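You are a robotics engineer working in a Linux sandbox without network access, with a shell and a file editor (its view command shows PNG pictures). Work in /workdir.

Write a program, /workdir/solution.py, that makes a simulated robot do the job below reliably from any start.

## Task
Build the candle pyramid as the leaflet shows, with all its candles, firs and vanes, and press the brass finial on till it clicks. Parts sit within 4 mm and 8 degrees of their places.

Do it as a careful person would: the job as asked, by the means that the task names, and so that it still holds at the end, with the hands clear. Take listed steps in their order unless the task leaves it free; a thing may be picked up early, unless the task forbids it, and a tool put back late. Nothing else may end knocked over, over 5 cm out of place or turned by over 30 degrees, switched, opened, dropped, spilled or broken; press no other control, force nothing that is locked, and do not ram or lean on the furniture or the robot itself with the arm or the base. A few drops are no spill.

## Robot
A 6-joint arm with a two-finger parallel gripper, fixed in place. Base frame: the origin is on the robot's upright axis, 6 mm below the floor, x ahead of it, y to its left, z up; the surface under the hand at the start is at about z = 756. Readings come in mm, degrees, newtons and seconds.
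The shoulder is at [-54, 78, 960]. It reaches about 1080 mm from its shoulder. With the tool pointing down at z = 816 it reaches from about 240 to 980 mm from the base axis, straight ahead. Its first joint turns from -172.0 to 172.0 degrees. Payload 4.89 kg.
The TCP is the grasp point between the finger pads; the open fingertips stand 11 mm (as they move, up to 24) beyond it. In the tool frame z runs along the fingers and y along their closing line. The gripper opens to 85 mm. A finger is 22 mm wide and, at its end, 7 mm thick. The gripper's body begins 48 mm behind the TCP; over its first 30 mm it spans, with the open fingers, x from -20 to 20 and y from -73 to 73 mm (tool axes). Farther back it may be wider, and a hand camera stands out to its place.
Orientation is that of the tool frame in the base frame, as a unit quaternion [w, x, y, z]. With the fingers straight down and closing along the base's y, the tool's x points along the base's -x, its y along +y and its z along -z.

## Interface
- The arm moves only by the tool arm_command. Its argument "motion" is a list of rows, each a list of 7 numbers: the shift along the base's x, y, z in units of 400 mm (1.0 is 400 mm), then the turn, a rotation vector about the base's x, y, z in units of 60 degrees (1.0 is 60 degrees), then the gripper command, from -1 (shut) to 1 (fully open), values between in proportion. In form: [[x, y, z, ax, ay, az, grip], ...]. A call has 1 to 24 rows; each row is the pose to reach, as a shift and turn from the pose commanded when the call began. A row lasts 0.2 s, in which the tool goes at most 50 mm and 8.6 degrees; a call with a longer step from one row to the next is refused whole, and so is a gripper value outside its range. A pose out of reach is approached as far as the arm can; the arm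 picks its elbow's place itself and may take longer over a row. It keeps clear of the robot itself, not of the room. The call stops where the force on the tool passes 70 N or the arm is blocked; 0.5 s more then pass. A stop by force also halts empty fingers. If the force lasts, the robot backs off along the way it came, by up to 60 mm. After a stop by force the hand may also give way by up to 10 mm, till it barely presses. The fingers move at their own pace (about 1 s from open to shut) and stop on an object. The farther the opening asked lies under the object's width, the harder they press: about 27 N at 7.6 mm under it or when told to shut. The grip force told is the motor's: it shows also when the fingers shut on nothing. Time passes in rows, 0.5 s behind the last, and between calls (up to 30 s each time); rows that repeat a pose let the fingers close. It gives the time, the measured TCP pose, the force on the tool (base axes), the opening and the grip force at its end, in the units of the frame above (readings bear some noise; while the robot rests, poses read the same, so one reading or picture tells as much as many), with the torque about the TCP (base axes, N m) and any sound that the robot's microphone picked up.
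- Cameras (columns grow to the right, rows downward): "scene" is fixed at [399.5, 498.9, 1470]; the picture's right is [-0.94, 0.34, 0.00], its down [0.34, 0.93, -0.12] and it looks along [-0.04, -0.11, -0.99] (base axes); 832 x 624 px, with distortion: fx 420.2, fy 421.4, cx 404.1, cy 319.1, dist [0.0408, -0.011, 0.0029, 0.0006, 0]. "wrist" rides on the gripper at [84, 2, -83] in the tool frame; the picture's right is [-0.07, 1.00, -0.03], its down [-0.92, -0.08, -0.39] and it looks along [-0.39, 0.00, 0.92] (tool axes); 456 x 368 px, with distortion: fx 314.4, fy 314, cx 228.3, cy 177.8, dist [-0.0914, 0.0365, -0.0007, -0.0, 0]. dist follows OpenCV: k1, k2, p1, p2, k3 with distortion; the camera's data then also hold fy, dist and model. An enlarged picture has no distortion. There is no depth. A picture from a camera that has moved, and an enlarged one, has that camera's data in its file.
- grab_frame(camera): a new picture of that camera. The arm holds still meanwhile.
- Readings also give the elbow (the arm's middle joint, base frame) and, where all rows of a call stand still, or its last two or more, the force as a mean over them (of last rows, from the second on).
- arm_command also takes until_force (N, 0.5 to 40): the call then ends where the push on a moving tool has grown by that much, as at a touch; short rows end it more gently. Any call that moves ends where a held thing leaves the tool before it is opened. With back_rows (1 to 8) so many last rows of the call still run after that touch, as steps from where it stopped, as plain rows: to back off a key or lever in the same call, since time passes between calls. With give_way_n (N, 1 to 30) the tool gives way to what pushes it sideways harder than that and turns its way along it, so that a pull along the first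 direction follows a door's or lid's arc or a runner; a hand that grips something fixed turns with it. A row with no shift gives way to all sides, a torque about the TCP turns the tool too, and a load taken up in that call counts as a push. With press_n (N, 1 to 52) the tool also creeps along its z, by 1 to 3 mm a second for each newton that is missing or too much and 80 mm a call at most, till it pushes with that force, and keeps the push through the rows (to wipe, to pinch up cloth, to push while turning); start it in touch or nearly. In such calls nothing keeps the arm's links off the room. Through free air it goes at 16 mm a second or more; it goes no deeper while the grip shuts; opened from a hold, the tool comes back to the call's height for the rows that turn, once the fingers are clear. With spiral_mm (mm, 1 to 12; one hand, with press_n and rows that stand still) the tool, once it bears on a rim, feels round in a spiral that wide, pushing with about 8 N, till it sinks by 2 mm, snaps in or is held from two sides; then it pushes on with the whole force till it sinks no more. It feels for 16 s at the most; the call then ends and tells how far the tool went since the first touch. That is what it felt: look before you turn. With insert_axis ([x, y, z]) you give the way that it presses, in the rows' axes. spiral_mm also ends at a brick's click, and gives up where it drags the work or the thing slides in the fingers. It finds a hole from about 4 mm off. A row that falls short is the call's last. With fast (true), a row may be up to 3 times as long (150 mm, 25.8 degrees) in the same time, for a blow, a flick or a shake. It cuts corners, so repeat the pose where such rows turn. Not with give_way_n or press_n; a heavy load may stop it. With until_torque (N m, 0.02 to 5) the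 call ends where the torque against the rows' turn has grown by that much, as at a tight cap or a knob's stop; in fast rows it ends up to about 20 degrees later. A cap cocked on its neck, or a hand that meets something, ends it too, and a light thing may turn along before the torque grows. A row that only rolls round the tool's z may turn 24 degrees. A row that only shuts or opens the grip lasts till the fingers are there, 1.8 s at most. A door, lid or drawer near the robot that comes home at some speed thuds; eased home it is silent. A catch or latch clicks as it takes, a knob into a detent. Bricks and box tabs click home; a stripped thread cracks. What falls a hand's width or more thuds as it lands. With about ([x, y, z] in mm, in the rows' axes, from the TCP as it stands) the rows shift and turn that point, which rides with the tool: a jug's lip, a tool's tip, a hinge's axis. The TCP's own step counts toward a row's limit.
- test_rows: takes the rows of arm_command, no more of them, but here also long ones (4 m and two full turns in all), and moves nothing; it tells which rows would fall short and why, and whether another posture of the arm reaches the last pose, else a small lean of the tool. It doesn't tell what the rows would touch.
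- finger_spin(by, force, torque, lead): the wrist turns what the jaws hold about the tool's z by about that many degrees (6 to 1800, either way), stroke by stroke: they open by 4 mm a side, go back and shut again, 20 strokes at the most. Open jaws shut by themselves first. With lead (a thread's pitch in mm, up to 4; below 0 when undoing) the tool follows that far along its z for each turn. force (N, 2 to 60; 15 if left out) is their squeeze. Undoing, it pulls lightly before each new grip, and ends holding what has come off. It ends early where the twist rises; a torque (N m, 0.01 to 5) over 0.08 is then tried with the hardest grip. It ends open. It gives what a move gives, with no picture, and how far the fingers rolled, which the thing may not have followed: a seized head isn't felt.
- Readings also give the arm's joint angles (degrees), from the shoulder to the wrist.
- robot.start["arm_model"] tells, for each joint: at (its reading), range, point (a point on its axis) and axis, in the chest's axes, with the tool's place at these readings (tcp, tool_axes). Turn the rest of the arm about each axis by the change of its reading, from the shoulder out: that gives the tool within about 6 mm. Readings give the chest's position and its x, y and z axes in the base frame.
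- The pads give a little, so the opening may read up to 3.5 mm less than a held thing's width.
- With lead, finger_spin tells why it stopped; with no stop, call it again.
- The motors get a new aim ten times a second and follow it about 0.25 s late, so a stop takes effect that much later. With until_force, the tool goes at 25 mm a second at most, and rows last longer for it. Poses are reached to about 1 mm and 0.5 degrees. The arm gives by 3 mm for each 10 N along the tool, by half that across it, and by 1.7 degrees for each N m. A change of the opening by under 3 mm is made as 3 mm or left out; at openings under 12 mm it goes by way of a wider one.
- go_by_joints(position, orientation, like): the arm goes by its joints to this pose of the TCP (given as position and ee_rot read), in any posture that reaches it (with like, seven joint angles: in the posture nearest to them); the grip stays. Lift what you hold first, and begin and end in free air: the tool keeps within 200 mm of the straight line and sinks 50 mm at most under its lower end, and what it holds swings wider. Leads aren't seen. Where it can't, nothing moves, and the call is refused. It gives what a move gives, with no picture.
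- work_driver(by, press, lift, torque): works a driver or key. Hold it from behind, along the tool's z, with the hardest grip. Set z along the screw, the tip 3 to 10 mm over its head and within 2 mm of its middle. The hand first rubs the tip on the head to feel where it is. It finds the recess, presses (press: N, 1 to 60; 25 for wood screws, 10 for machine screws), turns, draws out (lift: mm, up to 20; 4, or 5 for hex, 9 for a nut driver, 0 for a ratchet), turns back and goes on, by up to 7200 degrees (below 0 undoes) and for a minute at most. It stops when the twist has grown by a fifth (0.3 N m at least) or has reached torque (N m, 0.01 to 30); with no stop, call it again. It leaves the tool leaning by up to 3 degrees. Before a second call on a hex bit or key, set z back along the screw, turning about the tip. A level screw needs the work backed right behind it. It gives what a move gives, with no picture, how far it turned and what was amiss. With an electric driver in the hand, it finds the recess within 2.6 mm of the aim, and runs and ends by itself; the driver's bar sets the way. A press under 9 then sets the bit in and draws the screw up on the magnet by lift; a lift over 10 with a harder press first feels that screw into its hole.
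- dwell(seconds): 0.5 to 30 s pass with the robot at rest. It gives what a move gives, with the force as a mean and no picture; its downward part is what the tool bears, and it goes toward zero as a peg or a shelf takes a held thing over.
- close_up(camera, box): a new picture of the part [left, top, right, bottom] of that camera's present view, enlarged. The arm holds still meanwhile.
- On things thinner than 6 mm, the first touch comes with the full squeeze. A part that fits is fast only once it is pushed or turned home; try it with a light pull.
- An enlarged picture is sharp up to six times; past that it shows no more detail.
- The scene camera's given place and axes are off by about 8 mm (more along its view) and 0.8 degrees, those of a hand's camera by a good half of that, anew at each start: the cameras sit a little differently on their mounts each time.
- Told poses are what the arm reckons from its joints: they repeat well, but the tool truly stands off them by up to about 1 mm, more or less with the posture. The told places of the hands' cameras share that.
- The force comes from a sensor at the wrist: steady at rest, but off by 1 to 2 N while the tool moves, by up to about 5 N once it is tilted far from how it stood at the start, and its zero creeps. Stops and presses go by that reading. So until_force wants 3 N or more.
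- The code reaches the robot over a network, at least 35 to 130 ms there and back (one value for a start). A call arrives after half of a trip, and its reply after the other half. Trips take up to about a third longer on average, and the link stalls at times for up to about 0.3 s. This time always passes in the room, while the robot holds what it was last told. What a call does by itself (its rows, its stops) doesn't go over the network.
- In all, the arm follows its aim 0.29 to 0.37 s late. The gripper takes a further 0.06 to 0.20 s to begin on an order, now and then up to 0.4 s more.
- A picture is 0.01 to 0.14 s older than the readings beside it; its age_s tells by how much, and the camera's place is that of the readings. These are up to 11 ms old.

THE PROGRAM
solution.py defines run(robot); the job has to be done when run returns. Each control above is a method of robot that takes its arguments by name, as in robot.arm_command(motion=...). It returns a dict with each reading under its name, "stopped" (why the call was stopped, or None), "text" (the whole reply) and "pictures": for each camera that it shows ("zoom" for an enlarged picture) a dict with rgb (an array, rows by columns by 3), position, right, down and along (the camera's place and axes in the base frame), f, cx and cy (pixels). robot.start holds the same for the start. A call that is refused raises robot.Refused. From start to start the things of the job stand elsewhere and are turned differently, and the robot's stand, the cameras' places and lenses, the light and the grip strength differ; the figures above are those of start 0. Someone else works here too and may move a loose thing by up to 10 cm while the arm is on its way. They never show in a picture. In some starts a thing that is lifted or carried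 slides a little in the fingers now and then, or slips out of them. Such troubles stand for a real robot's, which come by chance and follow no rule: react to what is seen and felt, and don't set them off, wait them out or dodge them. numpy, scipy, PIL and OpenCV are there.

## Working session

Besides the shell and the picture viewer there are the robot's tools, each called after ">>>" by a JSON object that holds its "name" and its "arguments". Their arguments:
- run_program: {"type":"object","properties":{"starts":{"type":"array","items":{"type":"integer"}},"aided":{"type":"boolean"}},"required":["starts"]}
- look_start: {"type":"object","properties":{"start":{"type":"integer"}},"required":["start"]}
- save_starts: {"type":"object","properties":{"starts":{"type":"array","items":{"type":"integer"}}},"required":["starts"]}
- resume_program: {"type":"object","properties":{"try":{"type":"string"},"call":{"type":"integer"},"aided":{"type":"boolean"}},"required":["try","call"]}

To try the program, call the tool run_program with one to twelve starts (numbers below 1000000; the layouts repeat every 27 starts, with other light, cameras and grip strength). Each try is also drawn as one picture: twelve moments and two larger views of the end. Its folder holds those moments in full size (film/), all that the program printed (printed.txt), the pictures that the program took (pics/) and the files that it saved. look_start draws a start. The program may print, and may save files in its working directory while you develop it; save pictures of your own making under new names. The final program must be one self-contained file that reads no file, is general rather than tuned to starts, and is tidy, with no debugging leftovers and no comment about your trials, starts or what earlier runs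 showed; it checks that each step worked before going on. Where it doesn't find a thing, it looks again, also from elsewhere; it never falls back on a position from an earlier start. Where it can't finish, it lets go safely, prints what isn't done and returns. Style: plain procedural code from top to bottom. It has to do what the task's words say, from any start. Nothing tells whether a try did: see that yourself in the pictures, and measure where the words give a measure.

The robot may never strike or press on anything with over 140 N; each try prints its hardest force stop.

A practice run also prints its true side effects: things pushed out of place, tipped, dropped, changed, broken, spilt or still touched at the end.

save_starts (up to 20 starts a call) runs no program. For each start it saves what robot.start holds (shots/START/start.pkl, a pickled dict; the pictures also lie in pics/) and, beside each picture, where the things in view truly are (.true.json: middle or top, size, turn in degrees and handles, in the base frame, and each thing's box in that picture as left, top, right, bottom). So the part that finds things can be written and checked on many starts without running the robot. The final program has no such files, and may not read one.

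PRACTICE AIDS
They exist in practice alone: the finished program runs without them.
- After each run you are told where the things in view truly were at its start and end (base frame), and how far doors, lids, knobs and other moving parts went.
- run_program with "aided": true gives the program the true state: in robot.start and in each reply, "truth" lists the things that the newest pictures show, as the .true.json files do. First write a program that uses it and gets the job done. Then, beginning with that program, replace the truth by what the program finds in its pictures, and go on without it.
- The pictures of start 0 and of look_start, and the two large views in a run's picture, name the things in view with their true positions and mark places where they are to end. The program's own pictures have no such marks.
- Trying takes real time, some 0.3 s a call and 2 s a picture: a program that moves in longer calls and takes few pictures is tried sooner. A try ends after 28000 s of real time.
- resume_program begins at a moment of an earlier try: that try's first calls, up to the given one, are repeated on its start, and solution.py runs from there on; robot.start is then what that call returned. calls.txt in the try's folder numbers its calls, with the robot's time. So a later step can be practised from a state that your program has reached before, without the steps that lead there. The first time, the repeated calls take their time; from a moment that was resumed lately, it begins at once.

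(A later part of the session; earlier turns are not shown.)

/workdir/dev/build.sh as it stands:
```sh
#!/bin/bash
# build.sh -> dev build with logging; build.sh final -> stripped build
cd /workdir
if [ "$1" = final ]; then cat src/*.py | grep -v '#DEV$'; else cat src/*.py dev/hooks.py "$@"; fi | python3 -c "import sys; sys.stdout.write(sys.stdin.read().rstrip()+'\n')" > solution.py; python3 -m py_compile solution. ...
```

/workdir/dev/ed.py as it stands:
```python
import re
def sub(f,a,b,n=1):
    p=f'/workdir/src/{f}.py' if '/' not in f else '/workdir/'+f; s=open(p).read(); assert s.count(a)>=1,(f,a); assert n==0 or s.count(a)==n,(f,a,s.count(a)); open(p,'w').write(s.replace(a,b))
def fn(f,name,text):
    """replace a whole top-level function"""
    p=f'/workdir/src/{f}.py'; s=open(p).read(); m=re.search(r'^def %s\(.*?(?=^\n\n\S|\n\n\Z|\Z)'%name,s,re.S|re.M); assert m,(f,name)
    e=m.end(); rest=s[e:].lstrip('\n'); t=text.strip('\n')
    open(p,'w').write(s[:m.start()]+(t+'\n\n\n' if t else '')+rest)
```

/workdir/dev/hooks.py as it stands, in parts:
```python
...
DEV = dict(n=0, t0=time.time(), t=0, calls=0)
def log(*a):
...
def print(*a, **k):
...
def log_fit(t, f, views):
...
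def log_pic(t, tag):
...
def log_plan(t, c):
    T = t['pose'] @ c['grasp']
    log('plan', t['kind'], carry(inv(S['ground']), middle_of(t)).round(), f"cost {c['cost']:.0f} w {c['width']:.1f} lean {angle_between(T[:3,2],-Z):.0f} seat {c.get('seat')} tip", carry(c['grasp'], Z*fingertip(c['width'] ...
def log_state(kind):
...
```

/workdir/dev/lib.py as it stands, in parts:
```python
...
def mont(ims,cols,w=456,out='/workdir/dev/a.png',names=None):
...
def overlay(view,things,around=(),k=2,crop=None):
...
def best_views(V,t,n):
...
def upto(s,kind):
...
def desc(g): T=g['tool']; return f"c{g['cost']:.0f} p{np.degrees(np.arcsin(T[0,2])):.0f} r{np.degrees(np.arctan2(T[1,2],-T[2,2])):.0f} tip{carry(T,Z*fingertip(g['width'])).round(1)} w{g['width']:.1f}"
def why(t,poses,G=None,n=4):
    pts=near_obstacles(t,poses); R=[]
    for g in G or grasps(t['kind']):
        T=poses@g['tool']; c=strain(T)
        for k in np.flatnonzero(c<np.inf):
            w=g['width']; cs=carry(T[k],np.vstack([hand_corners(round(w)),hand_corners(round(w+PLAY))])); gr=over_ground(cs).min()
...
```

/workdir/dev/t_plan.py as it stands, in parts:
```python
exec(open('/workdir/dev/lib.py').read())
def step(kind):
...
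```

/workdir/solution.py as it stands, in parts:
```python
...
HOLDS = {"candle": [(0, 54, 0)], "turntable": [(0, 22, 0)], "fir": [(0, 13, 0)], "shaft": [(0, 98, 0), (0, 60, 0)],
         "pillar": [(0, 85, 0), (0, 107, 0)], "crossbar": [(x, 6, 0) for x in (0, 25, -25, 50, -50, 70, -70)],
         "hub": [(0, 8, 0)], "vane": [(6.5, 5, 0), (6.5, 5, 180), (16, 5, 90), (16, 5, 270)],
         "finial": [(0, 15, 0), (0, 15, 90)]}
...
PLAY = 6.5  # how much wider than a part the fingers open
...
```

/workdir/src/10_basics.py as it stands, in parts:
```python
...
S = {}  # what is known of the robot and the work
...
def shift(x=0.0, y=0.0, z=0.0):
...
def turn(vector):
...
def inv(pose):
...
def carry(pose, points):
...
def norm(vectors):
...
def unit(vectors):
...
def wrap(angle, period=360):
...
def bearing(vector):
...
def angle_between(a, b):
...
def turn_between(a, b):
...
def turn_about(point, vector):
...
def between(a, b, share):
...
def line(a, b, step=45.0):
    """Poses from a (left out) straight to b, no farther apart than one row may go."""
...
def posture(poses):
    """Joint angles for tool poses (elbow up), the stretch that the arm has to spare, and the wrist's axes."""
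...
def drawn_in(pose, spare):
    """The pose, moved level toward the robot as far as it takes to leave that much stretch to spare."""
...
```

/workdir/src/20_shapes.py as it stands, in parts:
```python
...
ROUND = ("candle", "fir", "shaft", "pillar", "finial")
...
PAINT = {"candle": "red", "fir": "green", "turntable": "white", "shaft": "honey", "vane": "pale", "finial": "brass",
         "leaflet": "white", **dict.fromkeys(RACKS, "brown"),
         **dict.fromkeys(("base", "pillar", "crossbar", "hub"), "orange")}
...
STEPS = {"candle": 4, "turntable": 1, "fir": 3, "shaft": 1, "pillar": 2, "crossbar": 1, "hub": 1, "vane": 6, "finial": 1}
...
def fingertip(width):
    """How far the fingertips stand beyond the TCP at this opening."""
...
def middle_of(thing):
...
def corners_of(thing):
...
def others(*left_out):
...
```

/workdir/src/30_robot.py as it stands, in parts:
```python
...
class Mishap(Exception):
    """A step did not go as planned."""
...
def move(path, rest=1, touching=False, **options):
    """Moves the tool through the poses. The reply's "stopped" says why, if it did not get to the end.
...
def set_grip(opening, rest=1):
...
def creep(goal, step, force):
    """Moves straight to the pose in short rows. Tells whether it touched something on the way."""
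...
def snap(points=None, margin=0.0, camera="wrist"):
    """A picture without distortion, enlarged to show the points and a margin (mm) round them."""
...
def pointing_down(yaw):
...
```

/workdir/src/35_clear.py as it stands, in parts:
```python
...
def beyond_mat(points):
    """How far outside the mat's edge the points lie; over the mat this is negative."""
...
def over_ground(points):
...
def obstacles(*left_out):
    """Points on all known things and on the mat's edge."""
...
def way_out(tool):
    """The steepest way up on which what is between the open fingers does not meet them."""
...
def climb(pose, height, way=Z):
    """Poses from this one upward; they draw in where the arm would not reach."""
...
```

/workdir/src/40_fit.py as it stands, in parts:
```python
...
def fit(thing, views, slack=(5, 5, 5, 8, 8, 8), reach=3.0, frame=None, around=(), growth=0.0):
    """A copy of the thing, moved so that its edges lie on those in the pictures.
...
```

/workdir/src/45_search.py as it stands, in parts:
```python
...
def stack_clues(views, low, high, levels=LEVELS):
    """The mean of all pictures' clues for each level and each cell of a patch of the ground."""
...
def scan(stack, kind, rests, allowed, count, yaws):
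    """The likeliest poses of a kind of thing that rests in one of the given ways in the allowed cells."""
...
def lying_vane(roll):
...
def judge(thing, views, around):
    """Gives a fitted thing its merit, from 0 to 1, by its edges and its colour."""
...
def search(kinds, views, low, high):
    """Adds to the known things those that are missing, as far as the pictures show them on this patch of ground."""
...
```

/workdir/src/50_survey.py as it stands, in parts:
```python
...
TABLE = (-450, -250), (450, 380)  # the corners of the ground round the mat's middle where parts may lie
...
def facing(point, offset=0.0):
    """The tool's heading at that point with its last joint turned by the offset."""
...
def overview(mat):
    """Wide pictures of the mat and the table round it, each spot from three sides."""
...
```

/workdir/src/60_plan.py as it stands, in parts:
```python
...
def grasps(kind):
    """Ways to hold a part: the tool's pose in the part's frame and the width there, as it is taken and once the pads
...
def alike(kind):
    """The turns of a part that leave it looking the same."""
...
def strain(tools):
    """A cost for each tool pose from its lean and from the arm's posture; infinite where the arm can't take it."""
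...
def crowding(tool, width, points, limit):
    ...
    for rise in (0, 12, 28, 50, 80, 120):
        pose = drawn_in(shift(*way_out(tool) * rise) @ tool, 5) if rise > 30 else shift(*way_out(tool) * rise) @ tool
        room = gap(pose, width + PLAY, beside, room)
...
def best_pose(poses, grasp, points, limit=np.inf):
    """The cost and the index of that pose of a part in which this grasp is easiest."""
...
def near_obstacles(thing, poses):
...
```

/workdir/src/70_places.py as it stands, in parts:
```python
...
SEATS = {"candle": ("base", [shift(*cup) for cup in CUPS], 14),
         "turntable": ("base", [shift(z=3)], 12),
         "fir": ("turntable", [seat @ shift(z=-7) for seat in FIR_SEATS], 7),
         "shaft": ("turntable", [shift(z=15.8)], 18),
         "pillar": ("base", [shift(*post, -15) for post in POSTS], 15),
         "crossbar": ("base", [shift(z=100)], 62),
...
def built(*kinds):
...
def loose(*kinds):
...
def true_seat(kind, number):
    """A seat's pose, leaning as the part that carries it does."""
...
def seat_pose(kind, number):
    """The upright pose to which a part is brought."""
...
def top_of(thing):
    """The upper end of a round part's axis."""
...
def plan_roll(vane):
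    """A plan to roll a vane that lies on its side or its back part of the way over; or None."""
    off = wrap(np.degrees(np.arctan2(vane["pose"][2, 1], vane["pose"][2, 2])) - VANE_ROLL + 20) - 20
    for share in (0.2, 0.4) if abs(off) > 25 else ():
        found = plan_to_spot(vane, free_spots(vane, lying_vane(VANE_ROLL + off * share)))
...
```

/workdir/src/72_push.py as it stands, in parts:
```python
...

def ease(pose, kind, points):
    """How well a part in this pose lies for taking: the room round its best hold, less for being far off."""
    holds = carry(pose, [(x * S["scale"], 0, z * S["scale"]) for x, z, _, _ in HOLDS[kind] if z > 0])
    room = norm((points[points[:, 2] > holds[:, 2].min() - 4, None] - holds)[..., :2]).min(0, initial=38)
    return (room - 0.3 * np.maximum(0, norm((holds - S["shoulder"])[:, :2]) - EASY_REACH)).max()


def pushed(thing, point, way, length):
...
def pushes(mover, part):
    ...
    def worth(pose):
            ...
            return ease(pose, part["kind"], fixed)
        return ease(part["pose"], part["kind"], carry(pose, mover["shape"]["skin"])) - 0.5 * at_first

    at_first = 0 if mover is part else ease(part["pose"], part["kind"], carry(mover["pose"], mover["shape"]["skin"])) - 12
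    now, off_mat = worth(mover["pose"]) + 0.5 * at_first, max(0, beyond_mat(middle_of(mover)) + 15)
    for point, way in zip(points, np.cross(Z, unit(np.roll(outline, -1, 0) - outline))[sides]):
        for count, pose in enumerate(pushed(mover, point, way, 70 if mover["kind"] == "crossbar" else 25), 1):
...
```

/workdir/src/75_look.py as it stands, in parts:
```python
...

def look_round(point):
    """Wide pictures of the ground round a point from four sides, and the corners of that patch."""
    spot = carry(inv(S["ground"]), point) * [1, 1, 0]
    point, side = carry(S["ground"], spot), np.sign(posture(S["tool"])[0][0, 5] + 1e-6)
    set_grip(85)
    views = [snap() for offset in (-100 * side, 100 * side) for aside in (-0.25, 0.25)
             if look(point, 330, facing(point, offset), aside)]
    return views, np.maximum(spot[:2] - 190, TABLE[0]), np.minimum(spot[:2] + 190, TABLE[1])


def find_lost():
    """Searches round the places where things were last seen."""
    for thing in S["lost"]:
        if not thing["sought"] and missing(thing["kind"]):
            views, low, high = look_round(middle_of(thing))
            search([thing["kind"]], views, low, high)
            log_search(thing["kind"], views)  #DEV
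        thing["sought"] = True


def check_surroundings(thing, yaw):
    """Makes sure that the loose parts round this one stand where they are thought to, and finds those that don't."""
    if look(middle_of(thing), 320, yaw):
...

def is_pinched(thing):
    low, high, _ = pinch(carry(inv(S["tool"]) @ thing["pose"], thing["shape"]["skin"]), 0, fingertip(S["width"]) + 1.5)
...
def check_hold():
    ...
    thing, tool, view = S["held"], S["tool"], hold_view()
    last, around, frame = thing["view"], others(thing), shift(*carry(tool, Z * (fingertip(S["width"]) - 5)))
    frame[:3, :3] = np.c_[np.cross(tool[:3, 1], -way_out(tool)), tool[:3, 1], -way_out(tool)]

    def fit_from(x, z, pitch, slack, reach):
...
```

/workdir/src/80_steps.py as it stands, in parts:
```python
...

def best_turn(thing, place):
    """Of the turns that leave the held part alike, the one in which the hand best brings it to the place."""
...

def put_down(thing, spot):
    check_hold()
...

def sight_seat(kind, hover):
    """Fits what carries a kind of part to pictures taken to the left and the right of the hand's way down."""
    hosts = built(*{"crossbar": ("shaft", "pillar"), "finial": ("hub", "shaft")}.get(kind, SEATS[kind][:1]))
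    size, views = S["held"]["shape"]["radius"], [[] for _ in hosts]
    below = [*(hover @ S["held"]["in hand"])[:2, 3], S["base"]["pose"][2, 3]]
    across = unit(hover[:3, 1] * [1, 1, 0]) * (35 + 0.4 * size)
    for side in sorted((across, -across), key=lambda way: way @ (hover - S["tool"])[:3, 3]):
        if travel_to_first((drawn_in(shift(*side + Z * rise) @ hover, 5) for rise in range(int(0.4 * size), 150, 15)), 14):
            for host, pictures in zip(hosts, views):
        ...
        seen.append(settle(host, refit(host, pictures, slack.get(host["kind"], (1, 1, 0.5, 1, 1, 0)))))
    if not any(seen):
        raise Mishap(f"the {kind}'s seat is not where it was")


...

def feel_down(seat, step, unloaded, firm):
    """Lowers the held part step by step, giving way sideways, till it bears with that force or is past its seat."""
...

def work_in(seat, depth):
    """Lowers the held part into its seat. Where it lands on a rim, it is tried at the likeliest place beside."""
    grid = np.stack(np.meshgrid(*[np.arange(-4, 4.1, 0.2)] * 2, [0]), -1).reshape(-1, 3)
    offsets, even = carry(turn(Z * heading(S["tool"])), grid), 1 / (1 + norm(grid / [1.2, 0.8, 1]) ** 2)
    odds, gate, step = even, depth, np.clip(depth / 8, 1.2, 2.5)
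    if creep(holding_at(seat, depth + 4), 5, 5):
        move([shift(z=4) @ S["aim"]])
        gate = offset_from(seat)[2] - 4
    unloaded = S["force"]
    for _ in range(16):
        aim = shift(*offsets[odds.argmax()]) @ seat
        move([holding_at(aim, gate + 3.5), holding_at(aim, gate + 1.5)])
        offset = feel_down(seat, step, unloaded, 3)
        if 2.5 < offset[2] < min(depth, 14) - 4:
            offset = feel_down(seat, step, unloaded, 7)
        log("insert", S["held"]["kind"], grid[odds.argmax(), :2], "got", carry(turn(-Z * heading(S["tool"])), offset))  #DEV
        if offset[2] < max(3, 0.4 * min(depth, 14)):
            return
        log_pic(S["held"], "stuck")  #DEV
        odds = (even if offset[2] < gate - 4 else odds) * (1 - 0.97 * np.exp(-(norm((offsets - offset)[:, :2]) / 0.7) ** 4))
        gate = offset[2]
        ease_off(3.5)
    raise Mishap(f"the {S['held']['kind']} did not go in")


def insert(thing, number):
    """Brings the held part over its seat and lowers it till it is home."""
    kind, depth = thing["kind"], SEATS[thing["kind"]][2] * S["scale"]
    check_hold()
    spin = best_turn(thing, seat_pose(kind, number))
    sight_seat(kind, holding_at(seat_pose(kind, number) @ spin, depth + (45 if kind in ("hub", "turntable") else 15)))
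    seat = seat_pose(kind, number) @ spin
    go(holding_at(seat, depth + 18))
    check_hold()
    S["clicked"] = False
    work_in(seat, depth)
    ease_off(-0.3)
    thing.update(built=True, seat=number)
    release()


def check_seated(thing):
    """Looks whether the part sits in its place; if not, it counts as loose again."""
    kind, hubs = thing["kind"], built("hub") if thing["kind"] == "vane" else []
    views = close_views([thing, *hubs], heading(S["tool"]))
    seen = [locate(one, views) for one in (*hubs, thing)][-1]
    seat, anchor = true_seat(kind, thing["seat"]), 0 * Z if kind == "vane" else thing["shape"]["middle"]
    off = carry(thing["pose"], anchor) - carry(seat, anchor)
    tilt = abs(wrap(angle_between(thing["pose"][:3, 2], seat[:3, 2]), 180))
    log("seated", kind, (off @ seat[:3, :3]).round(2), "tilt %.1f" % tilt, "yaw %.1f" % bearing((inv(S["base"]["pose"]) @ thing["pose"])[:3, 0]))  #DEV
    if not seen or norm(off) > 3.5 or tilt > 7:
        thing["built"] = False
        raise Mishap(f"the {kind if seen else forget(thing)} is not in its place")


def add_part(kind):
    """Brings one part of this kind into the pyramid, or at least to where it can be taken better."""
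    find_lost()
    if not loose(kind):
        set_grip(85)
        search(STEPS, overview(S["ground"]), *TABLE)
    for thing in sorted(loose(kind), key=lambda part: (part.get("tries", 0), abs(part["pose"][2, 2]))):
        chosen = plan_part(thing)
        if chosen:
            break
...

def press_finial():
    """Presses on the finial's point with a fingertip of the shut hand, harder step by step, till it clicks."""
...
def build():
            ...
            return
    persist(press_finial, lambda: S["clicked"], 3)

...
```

```bash
cd /workdir; cat > /tmp/e1.py <<'E'
import sys; sys.path.insert(0,'/workdir/dev')
from ed import *
fn('72_push','ease','''
def ease(pose, kind, points):
    """How well a part in this pose lies for taking: by the room round its best hold, less for being far off."""
    holds = carry(pose, [(x * S["scale"], 0, z * S["scale"]) for x, z, _, _ in HOLDS[kind] if z > 0])
    room = norm((points[points[:, 2] > holds[:, 2].min() - 4, None] - holds)[..., :2]).min(0, initial=38)
    return (8 * np.sqrt(room) - 0.3 * np.maximum(0, norm((holds - S["shoulder"])[:, :2]) - EASY_REACH)).max()
''')
sub('72_push','''        return ease(part["pose"], part["kind"], carry(pose, mover["shape"]["skin"])) - 0.5 * at_first

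    at_first = 0 if mover is part else ease(part["pose"], part["kind"], carry(mover["pose"], mover["shape"]["skin"])) - 12
    now, off_mat = worth(mover["pose"]) + 0.5 * at_first, max(0, beyond_mat(middle_of(mover)) + 15)
''','''        return ease(part["pose"], part["kind"], carry(pose, mover["shape"]["skin"]))

    now, off_mat = worth(mover["pose"]), max(0, beyond_mat(middle_of(mover)) + 15)
''')

# ---- looking
fn('75_look','look_round','''
def look_round(point):
    """Wide pictures of the ground round a point from four sides, and the corners of that patch."""
    spot = carry(inv(S["ground"]), point) * [1, 1, 0]
    point, side = carry(S["ground"], spot), np.sign(posture(S["tool"])[0][0, 5] + 1e-6)
    if not S["held"]:
        set_grip(85)
    views = [snap() for offset in (-100 * side, 100 * side) for aside in (-0.25, 0.25)
             if look(point, 330, facing(point, offset), aside)]
    return views, np.maximum(spot[:2] - 230, TABLE[0]), np.minimum(spot[:2] + 230, TABLE[1])


def find_base_again():
    """Searches for the base round the place where it was."""
    base, frame = S["base"], inv(S["ground"]) @ S["base"]["pose"]
    views, low, high = look_round(middle_of(base))
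    stack = stack_clues(views, low, high, frame[2, 3] + np.arange(-16, 17, 4))
    yaws = bearing(frame[:3, 0]) + np.arange(-60, 61, 2)
    guesses = scan(stack, "base", [shift(z=frame[2, 3])], np.ones(stack["cells"].shape[:2]), 3, yaws)
    fits = [refit(dict(base, pose=pose), views, (5, 5, 0.5, 0, 0, 3), 4, around=loose(*PAINT)) for _, pose in guesses]
    settle(base, max(fits, key=lambda found: found["merit"], default={"merit": 0}))
''')
fn('75_look','refit','''
def refit(thing, views, slack, reach=3.0, start=None):
    """A judged fit of a known thing, from its pose or from another."""
    around, guess = others(thing), thing if start is None else dict(thing, pose=start)
    found = judge(fit(guess, views, slack, reach, around=around), views, around)
    log_fit(thing, found, views)  #DEV
    return found
''')
sub('75_look','''refit(dict(base, pose=pose), views, (5, 5, 0.5, 0, 0, 3), 4, around=loose(*PAINT))''','''refit(base, views, (5, 5, 0.5, 0, 0, 3), 4, pose)''')
sub('75_look','''def is_pinched(thing):''','''def grip_frame():
    """A frame between the fingertips, with y along the closing line and z as far downward as it then can be."""
    tool = S["tool"]
    frame = shift(*carry(tool, Z * (fingertip(S["width"]) - 5)))
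    frame[:3, :3] = np.c_[np.cross(tool[:3, 1], -way_out(tool)), tool[:3, 1], -way_out(tool)]
    return frame


def take_hold(thing, skew):
    """Notes how the part sits in the fingers that have just shut on it, and turned it by that angle in doing so."""
    S["held"] = thing
    thing["view"] = hold_view()
    if skew > 1:
        slack = np.array([0.1, 0.1, 0.1, 0.6, 0.2, 0.6]) * skew
        thing["pose"] = fit(thing, [thing["view"]], slack, 3, grip_frame(), others(thing))["pose"]
    thing["in hand"] = inv(S["tool"]) @ thing["pose"]


def is_pinched(thing):''')
sub('75_look','''    last, around, frame = thing["view"], others(thing), shift(*carry(tool, Z * (fingertip(S["width"]) - 5)))
    frame[:3, :3] = np.c_[np.cross(tool[:3, 1], -way_out(tool)), tool[:3, 1], -way_out(tool)]
''','''    last, around, frame = thing["view"], others(thing), grip_frame()
''')

# ---- steps
fn('80_steps','pick','''
def descend(tool, thing):
    """Lowers the empty hand gently to a pose at the thing."""
    if creep(shift(*way_out(tool) * 16) @ tool, 5, 6) or creep(tool, 2, 5):
        raise Mishap(f"the fingers met something on the way to a {thing['kind']}")


def make_room(push):
    """Pushes a thing along the ground with the shut hand and looks where it went."""
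    mover, start = push["mover"], push["start"]
    mover["pushes"] = mover.get("pushes", 0) + 1
    set_grip(0, 2)
    go(drawn_in(clear_of(mover, start), 3))
    descend(start, mover)
    creep(shift(*push["way"] * push["length"]) @ start, 3, 8)
    back = shift(*-push["way"] * 3) @ S["aim"]
    move([back, back] + climb(back, 40, way_out(back)))
    mover["pose"] = between(mover["pose"], push["result"], (norm((back - start)[:3, 3]) + 3) / push["length"])
    if not measure(mover, heading(start)) and mover["kind"] in STEPS:
        raise Mishap(f"the {forget(mover)} did not go where it was pushed")


def pick(thing, chosen):
    """Takes the thing with the planned grasp and lifts it clear; one that is cocked in a hole is set straight first."""
    narrow, wide = chosen["widths"]
    set_grip(wide + PLAY, 0)
    go(drawn_in(clear_of(thing, thing["pose"] @ chosen["taken"]), 3))
    if not settle(thing, refit(thing, [snap(corners_of(thing), 8)], (2, 2, 0.1, 0.2, 0.2, 1), 2)):
        raise Mishap(f"a {forget(thing)} is not where it was")
    grasp = thing["pose"] @ chosen["taken"]
    descend(grasp, thing)
    set_grip(narrow - 9, 2)
    if not narrow - 3.6 < S["width"] < wide + 3:
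        raise Mishap(f"the fingers did not close on the {thing['kind']} as they should")
    thing["pose"] = grasp @ inv(chosen["held"])
    take_hold(thing, norm(turn_between(chosen["taken"], chosen["held"])))
    if "seat" in thing and thing["pose"][2, 2] > 0.95:
        seat = true_seat(thing["kind"], thing.pop("seat"))
        if norm(seat[:3, 3] - thing["pose"][:3, 3]) < 12:
            upright = turn_about(thing["pose"][:3, 3], np.degrees(np.cross(thing["pose"][:3, 2], Z)))
            move(line(S["aim"], upright @ S["aim"], 2), touching=True)
    move(line(S["aim"], drawn_in(shift(z=22) @ S["aim"], 2), 5))
''')
fn('80_steps','best_turn','''
def best_turn(place):
    """Of the turns that leave the held part alike, the one in which the hand best brings it to the place."""
    thing = S["held"]
    turns = alike(thing["kind"])
    points = near_obstacles(thing, place @ turns)
    for slack in (0, 2, 5):
        grasp = {"tool": inv(thing["in hand"]), "width": max(0, S["width"] - slack)}
        _, index = best_pose(shift(z=slack) @ place @ turns, grasp, points)
        if index is not None:
            return turns[index]
    raise Mishap(f"the {thing['kind']} sits too badly in the fingers to be placed")
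''')
fn('80_steps','put_down','''
def hover(place, height):
    """Brings the held part that high over the place, anew if it slides on the way. Returns the place as turned."""
    for _ in range(4):
        go(holding_at(place, height))
        check_hold()
        if norm(turn_between(S["tool"], holding_at(place))) < 3 and norm(offset_from(place) - Z * height) < 3:
            return place
        place = place @ best_turn(place)
    raise Mishap(f"the {S['held']['kind']} keeps sliding in the fingers")


def put_down(spot):
    check_hold()
    spot = hover(spot @ best_turn(spot), 20)
    if not creep(holding_at(spot, 3), 4, 5):
        creep(holding_at(spot, -1), 0.5, 3)
    release()
''')
sub('80_steps','''def sight_seat(kind, hover):
    """Fits what carries a kind of part to pictures taken to the left and the right of the hand's way down."""''',
'''def sight_seat(kind, tool):
    """Fits what carries a kind of part to pictures from both sides of a tool pose. Tells whether it is there."""''')
sub('80_steps','(hover @ S["held"]["in hand"])','(tool @ S["held"]["in hand"])')
sub('80_steps','unit(hover[:3, 1]','unit(tool[:3, 1]')
sub('80_steps','(hover - S["tool"])','(tool - S["tool"])')
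sub('80_steps','@ hover, 5)','@ tool, 5)')
sub('80_steps','''    if not any(seen):
        raise Mishap(f"the {kind}'s seat is not where it was")
''','''    return any(seen)
''')
fn('80_steps','feel_down','''
def feel_down(seat, step, unloaded, firm, lowest=-3.5):
    """Lowers the held part step by step, giving way sideways, till it bears with that force or is that low."""
    eased = 0
    for _ in range(60):
        push = S["force"] - unloaded
        bears, rubs = push[2] > firm, norm(push[:2]) > max(1.3, 0.25 * push[2])
        eased = eased + 1 if bears else 0
        if bears and not rubs or eased > 3 or offset_from(seat)[2] < lowest:
            break
        move([shift(*np.clip(0.15 * push[:2], -1, 1) * rubs, 0 if bears else -step) @ S["aim"]], 0, touching=True)
    return offset_from(seat)
''')
fn('80_steps','work_in','''
def work_in(seat, depth):
    """Lowers the held part into its seat. Where it lands on a rim, it is tried at the likeliest place beside.

    A candle sits tight in its cup: once it has entered it is pushed on, since a pull would lift the base.
    """
    kind = S["held"]["kind"]
    grid = np.stack(np.meshgrid(*[np.arange(-4, 4.1, 0.2)] * 2, [0]), -1).reshape(-1, 3)
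    offsets, even = carry(turn(Z * heading(S["tool"])), grid), 1 / (1 + norm(grid / [1.2, 0.8, 1]) ** 2)
    odds, gate, step = even, depth, np.clip(depth / 8, 1.2, 2.5)
    if creep(holding_at(seat, depth + 4), 5, 5):
        move([shift(z=4) @ S["aim"]])
        gate = offset_from(seat)[2] - 4
    unloaded = S["force"]
    for _ in range(16):
        aim = shift(*offsets[odds.argmax()]) @ seat
        move([holding_at(aim, gate + 3.5), holding_at(aim, gate + 1.5)])
        offset = feel_down(seat, step, unloaded, 7 if kind == "candle" else 3)
        entered = kind == "candle" and offset[2] < depth - 2.2
        if entered:
            feel_down(seat, step, unloaded, 25, 1)
            offset = feel_down(seat, step, unloaded, 10)
        elif 2.5 < offset[2] < min(depth, 14) - 4:
            offset = feel_down(seat, step, unloaded, 7)
        log("insert", kind, grid[odds.argmax(), :2], "got", carry(turn(-Z * heading(S["tool"])), offset))  #DEV
        if (S["force"] - unloaded)[2] < 1.2:
            raise Mishap(f"the {kind} met nothing where its seat should be")
        if entered or offset[2] < max(3, 0.4 * min(depth, 14)):
            return
        log_pic(S["held"], "stuck")  #DEV
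        odds = (even if offset[2] < gate - 4 else odds) * (1 - 0.97 * np.exp(-(norm((offsets - offset)[:, :2]) / 0.7) ** 4))
        gate = offset[2]
        ease_off(3.5)
    raise Mishap(f"the {kind} did not go in")
''')
fn('80_steps','insert','''
def insert(thing, number):
    """Brings the held part over its seat and lowers it till it is home."""
    kind, depth = thing["kind"], SEATS[thing["kind"]][2] * S["scale"]
    for last_try in (False, True):
        check_hold()
        spin = best_turn(seat_pose(kind, number))
        if sight_seat(kind, holding_at(seat_pose(kind, number) @ spin, depth + (45 if kind in ("hub", "turntable") else 15))):
            break
        if last_try:
            raise Mishap(f"the {kind}'s seat is not where it was")
        find_base_again()
    seat = hover(seat_pose(kind, number) @ spin, depth + 18)
    S["clicked"] = False
    work_in(seat, depth)
    ease_off(-0.3)
    thing.update(built=True, seat=number)
    release()


def press_on(thing, force):
    """Presses on a part's point with a fingertip of the shut hand, harder step by step, up to a click or that force."""
    point = top_of(thing)
    touches = [shift(*point) @ pointing_down(facing(point, spin)) @ shift(0, 3, -fingertip(0)) for spin in range(-150, 151, 30)]
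    _, index = best_pose(shift(z=-8) @ touches, {"tool": np.eye(4), "width": 0}, obstacles(thing))
    if index is None:
        raise Mishap(f"the hand can't get at the {thing['kind']} to press it")
    set_grip(0, 2)
    go(shift(z=12) @ touches[index])
    unloaded = S["force"]
    if not creep(shift(z=-12) @ touches[index], 1.5, 4):
        raise Mishap(f"the fingers did not meet the {thing['kind']}")
    first = S["tool"]
    for _ in range(25):
        if S["clicked"] or (S["force"] - unloaded)[2] > force or (first - S["tool"])[2, 3] > 12:
            break
        move([shift(*0.7 * (touches[index] - S["tool"])[:2, 3], -2.5) @ S["aim"]], touching=True)
    ease_off(22)
''')
fn('80_steps','check_seated','''
def misfit(thing):
    """Looks at a part that was put in its seat. Returns how far it is off and by how much it leans."""
    kind, hubs = thing["kind"], built("hub") if thing["kind"] == "vane" else []
    views = close_views([thing, *hubs], heading(S["tool"]))
    if not [locate(one, views) for one in (*hubs, thing)][-1]:
        raise Mishap(f"the {forget(thing)} is not in its place")
    seat, anchor = true_seat(kind, thing["seat"]), 0 * Z if kind == "vane" else thing["shape"]["middle"]
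    off = carry(thing["pose"], anchor) - carry(seat, anchor)
    tilt = abs(wrap(angle_between(thing["pose"][:3, 2], seat[:3, 2]), 180))
    log("seated", kind, (off @ seat[:3, :3]).round(2), "tilt %.1f" % tilt, "yaw %.1f" % bearing((inv(S["base"]["pose"]) @ thing["pose"])[:3, 0]))  #DEV
    return off, tilt


def check_seated(thing):
    """Looks whether the part sits in its place; if not, it counts as loose again. A candle that stands high is pressed in."""
    off, tilt = misfit(thing)
    if thing["kind"] == "candle" and 2 < off[2] < 12 and tilt < 7:
        press_on(thing, 35)
        off, tilt = misfit(thing)
    if norm(off) > 3.5 or tilt > 7:
        thing["built"] = False
        raise Mishap(f"the {thing['kind']} is not in its place")
''')
fn('80_steps','add_part','''
def next_move(thing):
    """What to do next with a loose part: a plan to take it, or a push where that is awkward or impossible; or None."""
    chosen = plan_part(thing)
    awkward = not chosen or chosen["cost"] > 50 and thing["kind"] not in ROUND
    return awkward and plan_push(thing) or chosen


def add_part(kind):
    """Brings one part of this kind into the pyramid, or at least to where it can be taken better."""
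    find_lost()
    if not loose(kind):
        set_grip(85)
        search(STEPS, overview(S["ground"]), *TABLE)
    if not loose(kind):
        raise Mishap(f"no {kind} can be found")
    for thing in sorted(loose(kind), key=lambda part: (part.get("tries", 0), abs(part["pose"][2, 2]))):
        chosen = plan_part(thing)
        if chosen:
            break
    thing["tries"] = thing.get("tries", 0) + 1
    yaw = heading(thing["pose"] @ chosen["taken"]) if chosen else facing(middle_of(thing), S["dice"].uniform(-100, 100))
    check_surroundings(thing, yaw)
    if not measure(thing, yaw):
        raise Mishap(f"a {forget(thing)} is not where it was")
    chosen = next_move(thing)
    if not chosen:
        raise Mishap(f"the {kind} can't be taken where it is")
    log_plan(thing, chosen)  #DEV
    if "mover" in chosen:
        make_room(chosen)
    elif "seat" in chosen:
        pick(thing, chosen)
        insert(thing, chosen["seat"])
        check_seated(thing)
    else:
        pick(thing, chosen)
        put_down(chosen["spot"])
        thing["laid"] = True
        if not measure(thing, facing(middle_of(thing))):
            raise Mishap(f"the {forget(thing)} did not stay where it was put")
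''')
fn('80_steps','press_finial','')
sub('80_steps','persist(press_finial, lambda: S["clicked"], 3)','persist(lambda: press_on(built("finial")[0], 56), lambda: S["clicked"], 3)')
sub('dev/hooks.py','''    T = t['pose'] @ c['grasp']
''','''    if 'mover' in c: return log('plan push', c['mover']['kind'], 'for', t['kind'], f"gain {c['gain']:.0f} length {c['length']} lean {angle_between(c['start'][:3,2],-Z):.0f}", c['way'] @ S['ground'][:3, :3])
    c = dict(c, grasp=c['taken'], width=c['widths'][1]); T = t['pose'] @ c['grasp']
''')
E
python3 /tmp/e1.py && dev/build.sh
cat > /tmp/p1.py <<'E'
import sys; sys.argv=['x']
exec(open('/workdir/dev/t_plan.py').read())
import cProfile,pstats
upto(116,'vane')
V=sorted(loose('vane'),key=lambda t:abs(t['pose'][2,2]))
for t in V: print(carry(inv(S['ground']),middle_of(t)).round(), np.degrees(np.arctan2(t["pose"][2, 1], t["pose"][2, 2])).round())
t0=time.time(); print(len(grasps('vane')),time.time()-t0)
cProfile.run('p=plan_part(V[0])','/tmp/prof'); print(p)
pstats.Stats('/tmp/prof').sort_stats('cumtime').print_stats(22)
E
OMP_NUM_THREADS=1 python3 /tmp/p1.py 2>&1 | cut -c1-150 | grep -v '^$'
```

```text
1931 solution.py
[-307. -178.   -1.] -43.0
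[-301.  249.   -2.] -30.0
[-246.  118.   13.] 0.0
[-246.  -70.   14.] 0.0
[-246.   24.   13.] -0.0
[-246.  -23.   13.] -0.0
2668 0.5953843593597412
None
Mon Jan  4 12:15:17 2027    /tmp/prof
         179795472 function calls in 105.489 seconds
   Ordered by: cumulative time
   List reduced from 158 to 22 due to restriction <22>
   ncalls  tottime  percall  cumtime  percall filename:lineno(function)
        1    0.000    0.000  105.489  105.489 {built-in method builtins.exec}
        1    0.000    0.000  105.489  105.489 <string>:1(<module>)
        1    0.000    0.000  105.489  105.489 /workdir/src/70_places.py:98(plan_part)
       57    0.529    0.009  104.259    1.829 /workdir/src/60_plan.py:110(plan)
        2    0.001    0.001  102.090   51.045 /workdir/src/70_places.py:81(plan_relay)
   150409    2.713    0.000   97.654    0.001 /workdir/src/60_plan.py:65(strain)
   454704   14.543    0.000   88.155    0.000 /workdir/src/10_basics.py:94(posture)
   300820    3.433    0.000   62.223    0.000 /workdir/src/10_basics.py:121(reachable)
        2    0.000    0.000   11.201    5.601 /workdir/src/70_places.py:72(plan_to_spot)
     2893    0.043    0.000    7.494    0.003 /workdir/src/60_plan.py:92(best_pose)
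  3654006    1.210    0.000    5.893    0.000 {method 'sum' of 'numpy.ndarray' objects}
     4476    0.421    0.000    5.408    0.001 /workdir/src/60_plan.py:74(crowding)
  4225812    5.342    0.000    5.342    0.000 {method 'reduce' of 'numpy.ufunc' objects}
  1229675    1.859    0.000    4.396    0.000 /workdir/src/10_basics.py:38(norm)
    12494    1.107    0.000    3.893    0.000 /workdir/src/35_clear.py:35(gap)
   761397    1.494    0.000    3.826    0.000 /workdir/src/10_basics.py:42(unit)
```

```bash
cd /workdir; cat > /tmp/e2.py <<'E'
import sys; sys.path.insert(0,'/workdir/dev')
from ed import *
fn('60_plan','plan','''
def least_strain(poses, options, stage):
    """For each of the grasps, its least strain over the poses of a part."""
    tools = np.reshape([grasp[stage]["tool"] for grasp in options], (-1, 1, 4, 4))
    return strain((poses @ tools).reshape(-1, 4, 4)).reshape(-1, len(poses)).min(1)


def plan(thing, start, places, limit=np.inf, any_will_do=False):
    """The cheapest way to take the thing in the start pose and bring it to one of the places, or None."""
    if not len(places):
        return None
    turns, options = alike(thing["kind"]), [grasp for grasp in grasps(thing["kind"]) if grasp["cost"] < limit]
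    starts, ends = start @ turns, np.vstack([place @ turns for place in places])
    here, there, best = near_obstacles(thing, starts), near_obstacles(thing, ends), None
    before = least_strain(starts, options, "taken")
    after = least_strain(ends, options, "held") + [grasp["cost"] for grasp in options]
    for k in np.argsort(before + after):
        if before[k] + after[k] >= limit:
            break
        grasp = options[k]
        taking, first = best_pose(starts, grasp["taken"], here, limit - after[k])
        if first is not None:
            putting, last = best_pose(ends, grasp["held"], there, limit - grasp["cost"] - taking)
            if last is not None:
                best = {"taken": turns[first] @ grasp["taken"]["tool"], "held": turns[first] @ grasp["held"]["tool"],
                        "widths": (grasp["held"]["width"], grasp["taken"]["width"]), "place": last // len(turns),
                        "cost": grasp["cost"] + taking + putting}
                limit = 0 if any_will_do else best["cost"] - 1
    return best
''')
sub('dev/lib.py','''    for g in G or grasps(t['kind']):
''','''    for g in G or grasps(t['kind']):
        g=dict(g[stage],cost=g['cost'])
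''')
sub('dev/lib.py','def why(t,poses,G=None,n=4):',"def why(t,poses,G=None,n=4,stage='taken'):")
E
python3 /tmp/e2.py; cat > /tmp/p1.py <<'E'
import sys; sys.argv=['x']
exec(open('/workdir/dev/t_plan.py').read())
D=upto(116,'vane')
V=sorted(loose('vane'),key=lambda t:abs(t['pose'][2,2]))
t=V[0]; t0=time.time(); print(plan_part(t),time.time()-t0)
print((inv(S['ground'])@t['pose']).round(2), norm((middle_of(t)-S['shoulder'])[:2]), S['scale'])
why(t,t['pose'][None],n=8)
mont([overlay(v,[t],[],3,t) for v in best_views(D['V'],t,3)],3,400)
E
OMP_NUM_THREADS=1 python3 /tmp/p1.py 2>&1 | cut -c1-150
```

```text
None 9.229130506515503
[[  -0.91   -0.23   -0.34 -268.05]
 [   0.4    -0.7    -0.59 -194.22]
 [  -0.1    -0.68    0.73    2.49]
 [   0.      0.      0.      1.  ]] 303.82472533893315 0.9391450044654768
 reachable 184
  ground 6.1 gap 8.9 room 8.9 arm 35 c48 p20 r75 tip[13.  -5.7  5.3] w10.2 lean 34
  ground 6.1 gap 8.9 room 8.9 arm 35 c53 p20 r75 tip[13.  -5.7  5.3] w10.2 lean 34
  ground 6.8 gap 10.1 room 10.1 arm 35 c46 p10 r75 tip[14.2 -4.5  4.9] w10.0 lean 32
  ground 6.8 gap 10.1 room 10.1 arm 35 c51 p10 r75 tip[14.2 -4.5  4.9] w10.0 lean 32
  ground 5.7 gap 9.2 room 9.2 arm 35 c54 p0 r75 tip[15.  -4.7  4.4] w10.2 lean 33
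  ground 5.7 gap 9.2 room 9.2 arm 35 c59 p0 r75 tip[15.  -4.7  4.4] w10.2 lean 33
  ground 4.5 gap 9.4 room 9.4 arm 35 c50 p0 r75 tip[15.  -3.2  4.2] w10.5 lean 33
  ground 4.5 gap 9.4 room 9.4 arm 35 c55 p0 r75 tip[15.  -3.2  4.2] w10.5 lean 33
```

View /workdir/dev/a.png

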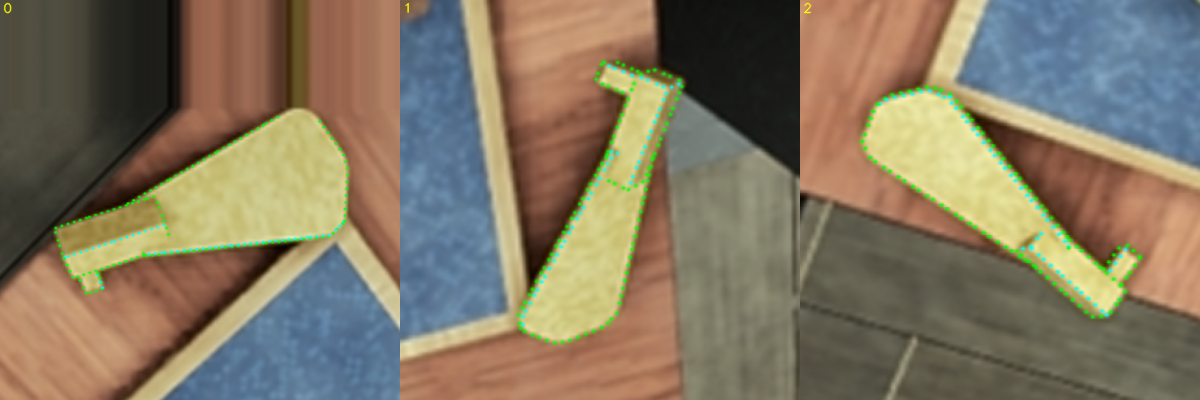

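```bash
cd /workdir; cat > /tmp/e3.py <<'E'
import sys; sys.path.insert(0,'/workdir/dev')
from ed import *
sub('70_places','"""A plan to roll a vane that lies on its side or its back part of the way over; or None."""','"""A plan to lay a vane on a free spot, rolled as far as can be toward the way it usually lies; or None."""')
sub('70_places','for share in (0.2, 0.4) if abs(off) > 25 else ():','for share in (0.2, 0.4, 0.7, 1):')
E
python3 /tmp/e3.py; export OMP_NUM_THREADS=1; timeout 570 python3 dev/t_plan.py 116 119 128 129 132 133 134 131 121 110 114 120 > dev/plan.out 2>&1; sed 's/can:[^ ]* //; s/tur:[^ ]* //; s/hub:[^ ]* //' dev/plan.out
```

```text
116(8) fir:17,11,11, sha:3, pil:5,5, F:r12,r42/35, cro:11/10, van:r72/32,18/31,11,26,27,30/23,r77/42,42/37, fin:9, t58
119(11) fir:10,17/10,10, sha:2, pil:5,5, F:r46/50, cro:8, van:10,11,24,25,27/13,NONE,! fin:8, t161
129(21) fir:21/11,11,11, sha:3, pil:7,5, F:r41/48, cro:r41/41,6, van:18/31,15,26,26,30/24,30/24, fin:9, t14
132(24) fir:25/20,10,10, sha:7/10, pil:5,5, F:r6,r42/35, cro:r48/21,6, van:10,11,25,25,27/13,25, fin:8, t32
128(20) fir:11,13,11, sha:3, pil:5,5, F:r71/48,r40/50, cro:8, van:r65/37,11,12,26,26,36/42,NONE,! fin:9, t164
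133(25) fir:13,11,11, sha:8/10, pil:6,5, F:r37/12,r42/40, cro:(None)PUSH[cros g10 l63 /32],r35/14,6, van:10,15,26,26,30/13,30/13, fin:9, t23
134(26) fir:11,11,11, sha:2, pil:5,5, F:r50/58, cro:r36/10,6, van:37/18,15,26,27,30/23,30/23, fin:10, t13
121(13) fir:10,11,11, sha:2, pil:5,5, F:r24/31,r40/50, cro:8, van:11,12,27,27,31/13,31/13, fin:9, t20
131(23) fir:21/11,11,11, sha:2, pil:5,5, F:r13,r42/50, cro:16/20, van:r65/31,11,15,26,27,30/23,38/49, fin:9, t32
114(6) fir:18/11,30/20,11, sha:3, pil:10/10,6, F:r40/48, cro:25/30, van:29/42,11,27/13,27,31/13,31/23, fin:9, t12
120(12) fir:12,11,11, sha:2, pil:5,5, F:r40/50, cro:7, van:18/28,11,27,27,31/13,NONE,! fin:9, t156
multiprocessing.pool.RemoteTraceback: 
"""
Traceback (most recent call last):
  File "/workdir/dev/t_plan.py", line 26, in one
    if loose(kind) and not msg.endswith('NONE,'): msg+=step(kind)
                                                       ~~~~^^^^^^
  File "/workdir/dev/t_plan.py", line 8, in step
    q=(not p or p['cost']>50 and kind not in ROUND) and plan_push(t)
                                                        ~~~~~~~~~^^^
  File "/workdir/src/72_push.py", line 68, in plan_push
    itself = [part] * (part.get("pushes", 0) < 4 and (part["kind"] not in ROUND or abs(part["pose"][2, 2]) < 0.9))
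             ~~~~~~~^~~~~~~~~~~~~~~~~~~~~~~~~~~~~~~~~~~~~~~~~~~~~~~~~~~~~~~~~~~~~~~~~~~~~~~~~~~~~~~~~~~~~~~~~~~~~~
TypeError: can't multiply sequence by non-int of type 'numpy.bool'
"""

The above exception was the direct cause of the following exception:

Traceback (most recent call last):
  File "/workdir/dev/t_plan.py", line 29, in <module>
    if sys.argv[0].endswith('t_plan.py'): pmap(one,[int(a) for a in sys.argv[1:]] or range(108,135))
                                          ~~~~^^^^^^^^^^^^^^^^^^^^^^^^^^^^^^^^^^^^^^^^^^^^^^^^^^^^^^
  File "<string>", line 19, in pmap
TypeError: can't multiply sequence by non-int of type 'numpy.bool'
```

```bash
cd /workdir; python3 - <<'E'
import sys; sys.path.insert(0,'/workdir/dev')
from ed import *
sub('72_push','''    itself = [part] * (part.get("pushes", 0) < 4 and (part["kind"] not in ROUND or abs(part["pose"][2, 2]) < 0.9))
''','''    would_tip = part["kind"] in ROUND and abs(part["pose"][2, 2]) > 0.9
    itself = [] if would_tip or part.get("pushes", 0) > 3 else [part]
''')
E
cat > /tmp/p1.py <<'E'
import sys; sys.argv=['x']
exec(open('/workdir/dev/t_plan.py').read())
ims=[]
for s in (119,128):
  D=upto(s,'vane')
  for t in sorted(loose('vane'),key=lambda t:abs(t['pose'][2,2])):
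    if t['pose'][2,2]>.99: continue
    print(s,carry(inv(S['ground']),middle_of(t)).round(), 'roll',np.degrees(np.arctan2(t["pose"][2, 1], t["pose"][2, 2])).round(),'pitch',np.degrees(np.arcsin(t['pose'][2,0])).round(), norm((middle_of(t)-S['shoulder'])[:2]).round(), 'm',round(t['merit'],2))
    why(t,t['pose'][None],n=2)
    ims+=[overlay(v,[t],[],3,t) for v in best_views(D['V'],t,3)]
mont(ims,3,300)
E
OMP_NUM_THREADS=1 python3 /tmp/p1.py 2>&1 | cut -c1-150
```

```text
119 [-292.  230.   -2.] roll -29.0 pitch -9.0 728.0 m 0.72
 reachable 403
  ground 4.7 gap 12.0 room 12.0 arm 35 c46 p20 r75 tip[13.5 -5.7  5.5] w10.6 lean 46
  ground 4.7 gap 12.0 room 12.0 arm 35 c51 p20 r75 tip[13.5 -5.7  5.5] w10.6 lean 46
128 [-329. -156.   -1.] roll -41.0 pitch -6.0 342.0 m 0.59
 reachable 198
  ground 6.1 gap 12.0 room 12.0 arm 35 c49 p-20 r15 tip[ 8.1 -0.7 10.3] w11.5 lean 37
  ground 6.1 gap 12.0 room 12.0 arm 35 c54 p-20 r15 tip[ 8.1 -0.7 10.3] w11.5 lean 37
128 [-261.  257.   -2.] roll -29.0 pitch -7.0 760.0 m 0.59
 reachable 316
  ground 3.1 gap 12.0 room 12.0 arm 35 c46 p10 r75 tip[14.1 -4.5  4.9] w9.9 lean 46
  ground 3.1 gap 12.0 room 12.0 arm 35 c51 p10 r75 tip[14.1 -4.5  4.9] w9.9 lean 46
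```

View /workdir/dev/a.png

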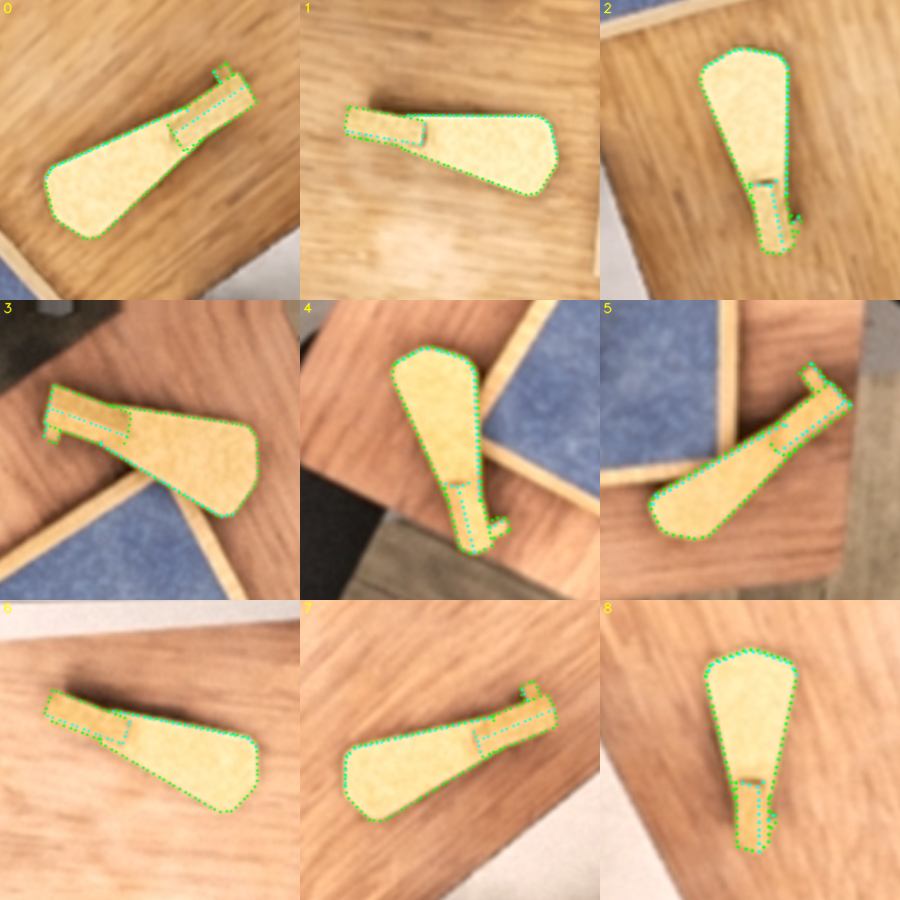

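```bash
cd /workdir; cat > /tmp/p1.py <<'E'
import sys; sys.argv=['x']
exec(open('/workdir/dev/t_plan.py').read())
for s in range(108,135):
  D=upto(s,'vane')
  for t in sorted(loose('vane'),key=lambda t:abs(t['pose'][2,2])):
    if t['pose'][2,2]>.99: continue
    print(s,carry(inv(S['ground']),middle_of(t)).round(), 'roll',np.degrees(np.arctan2(t["pose"][2, 1], t["pose"][2, 2])).round(),'pitch',np.degrees(np.arcsin(t['pose'][2,0])).round(), norm((middle_of(t)-S['shoulder'])[:2]).round(), 'm',round(t['merit'],2),'low %.1f'%over_ground(corners_of(t)).min())
    if s in (119,128):
      G=[g for g in grasps('vane') if abs(g['held']['tool'][1,1])>.99 and g['held']['tool'][2,2]<0]
      why(t,t['pose'][None],G,n=2)
P=lying_vane(-30); print(np.degrees(np.arcsin(P[2,0])), carry(P,t['shape']['middle']))
why(t,(S['ground']@shift(0,-110)@P)[None],G,n=6)
E
OMP_NUM_THREADS=1 python3 /tmp/p1.py 2>&1 | cut -c1-150
```

```text
108 [-279.  236.   -2.] roll -32.0 pitch -9.0 748.0 m 0.65 low -1.3
109 [-278.  252.   -2.] roll -31.0 pitch -9.0 875.0 m 0.67 low -1.7
111 [-264.  242.   -2.] roll -31.0 pitch -9.0 871.0 m 0.63 low -1.1
112 [-261.  258.   -2.] roll -31.0 pitch -9.0 872.0 m 0.63 low -1.7
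113 [-304.  214.   -2.] roll -31.0 pitch -9.0 741.0 m 0.61 low -0.9
114 [-274. -188.   -1.] roll -30.0 pitch -9.0 428.0 m 0.66 low -0.4
116 [-307. -178.   -1.] roll -43.0 pitch -6.0 304.0 m 0.62 low -1.1
116 [-301.  249.   -2.] roll -30.0 pitch -9.0 724.0 m 0.68 low -0.9
117 [-307. -168.    3.] roll -73.0 pitch 5.0 373.0 m 0.62 low -0.1
117 [-278.  246.   -2.] roll -31.0 pitch -9.0 784.0 m 0.69 low -1.6
119 [-292.  230.   -2.] roll -29.0 pitch -9.0 728.0 m 0.72 low -1.4
 reachable 362
  ground 8.8 gap 0.0 room 0.0 arm 0 c18 p30 r0 tip[ 3.3  0.  10.1] w11.5 lean 34
  ground 8.8 gap 0.0 room 0.0 arm 0 c23 p30 r0 tip[ 3.3  0.  10.1] w11.5 lean 34
120 [-270.  166.    2.] roll -28.0 pitch -4.0 659.0 m 0.66 low -0.6
120 [-26. 194.   3.] roll 19.0 pitch 8.0 748.0 m 0.46 low -8.9
122 [-273.  281.   -2.] roll -31.0 pitch -9.0 814.0 m 0.57 low -1.7
124 [-295. -161.    2.] roll -30.0 pitch -5.0 433.0 m 0.74 low -0.2
124 [-292.  229.   -3.] roll -29.0 pitch -9.0 814.0 m 0.73 low -1.9
125 [-315. -183.   -2.] roll -31.0 pitch -8.0 402.0 m 0.68 low -4.2
126 [-296.  234.   -2.] roll -29.0 pitch -7.0 788.0 m 0.7 low -2.1
127 [-274.  246.   -2.] roll -30.0 pitch -9.0 866.0 m 0.63 low -0.6
128 [-329. -156.   -1.] roll -41.0 pitch -6.0 342.0 m 0.59 low -1.0
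 reachable 60
  ground 6.1 gap 12.0 room 12.0 arm 35 c49 p-20 r15 tip[ 8.1 -0.7 10.3] w11.5 lean 37
  ground 6.1 gap 12.0 room 12.0 arm 35 c54 p-20 r15 tip[ 8.1 -0.7 10.3] w11.5 lean 37
128 [-261.  257.   -2.] roll -29.0 pitch -7.0 760.0 m 0.59 low -2.9
 reachable 289
  ground 6.5 gap 0.0 room 0.0 arm 0 c18 p30 r0 tip[3.  0.  9.8] w11.0 lean 35
  ground 6.5 gap 0.0 room 0.0 arm 0 c23 p30 r0 tip[3.  0.  9.8] w11.0 lean 35
129 [-293.  229.   -2.] roll -30.0 pitch -9.0 890.0 m 0.67 low -1.1
130 [-289.  219.   -2.] roll -30.0 pitch -9.0 795.0 m 0.63 low -1.5
130 [-278. -161.    2.] roll -27.0 pitch -4.0 423.0 m 0.65 low -1.0
131 [-282.  215.   -2.] roll -28.0 pitch -8.0 797.0 m 0.71 low -1.7
134 [-324.  219.   -2.] roll -31.0 pitch -9.0 811.0 m 0.66 low -1.3
-10.0 [41.24  0.57  6.  ]
 reachable 394
  ground 12.9 gap 12.0 room 12.0 arm 35 c58 p30 r15 tip[ 3.  -0.8  9.8] w11.8 lean 24
  ground 12.9 gap 12.0 room 12.0 arm 35 c63 p30 r15 tip[ 3.  -0.8  9.8] w11.8 lean 24
  ground 11.5 gap 12.0 room 12.0 arm 35 c47 p30 r15 tip[ 3.8 -0.6  8.5] w12.3 lean 24
  ground 11.5 gap 12.0 room 12.0 arm 35 c52 p30 r15 tip[ 3.8 -0.6  8.5] w12.3 lean 24
  ground 10.2 gap 12.0 room 12.0 arm 35 c42 p30 r15 tip[ 4.5 -0.5  7.2] w12.7 lean 24
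  ground 10.2 gap 12.0 room 12.0 arm 35 c47 p30 r15 tip[ 4.5 -0.5  7.2] w12.7 lean 24
```

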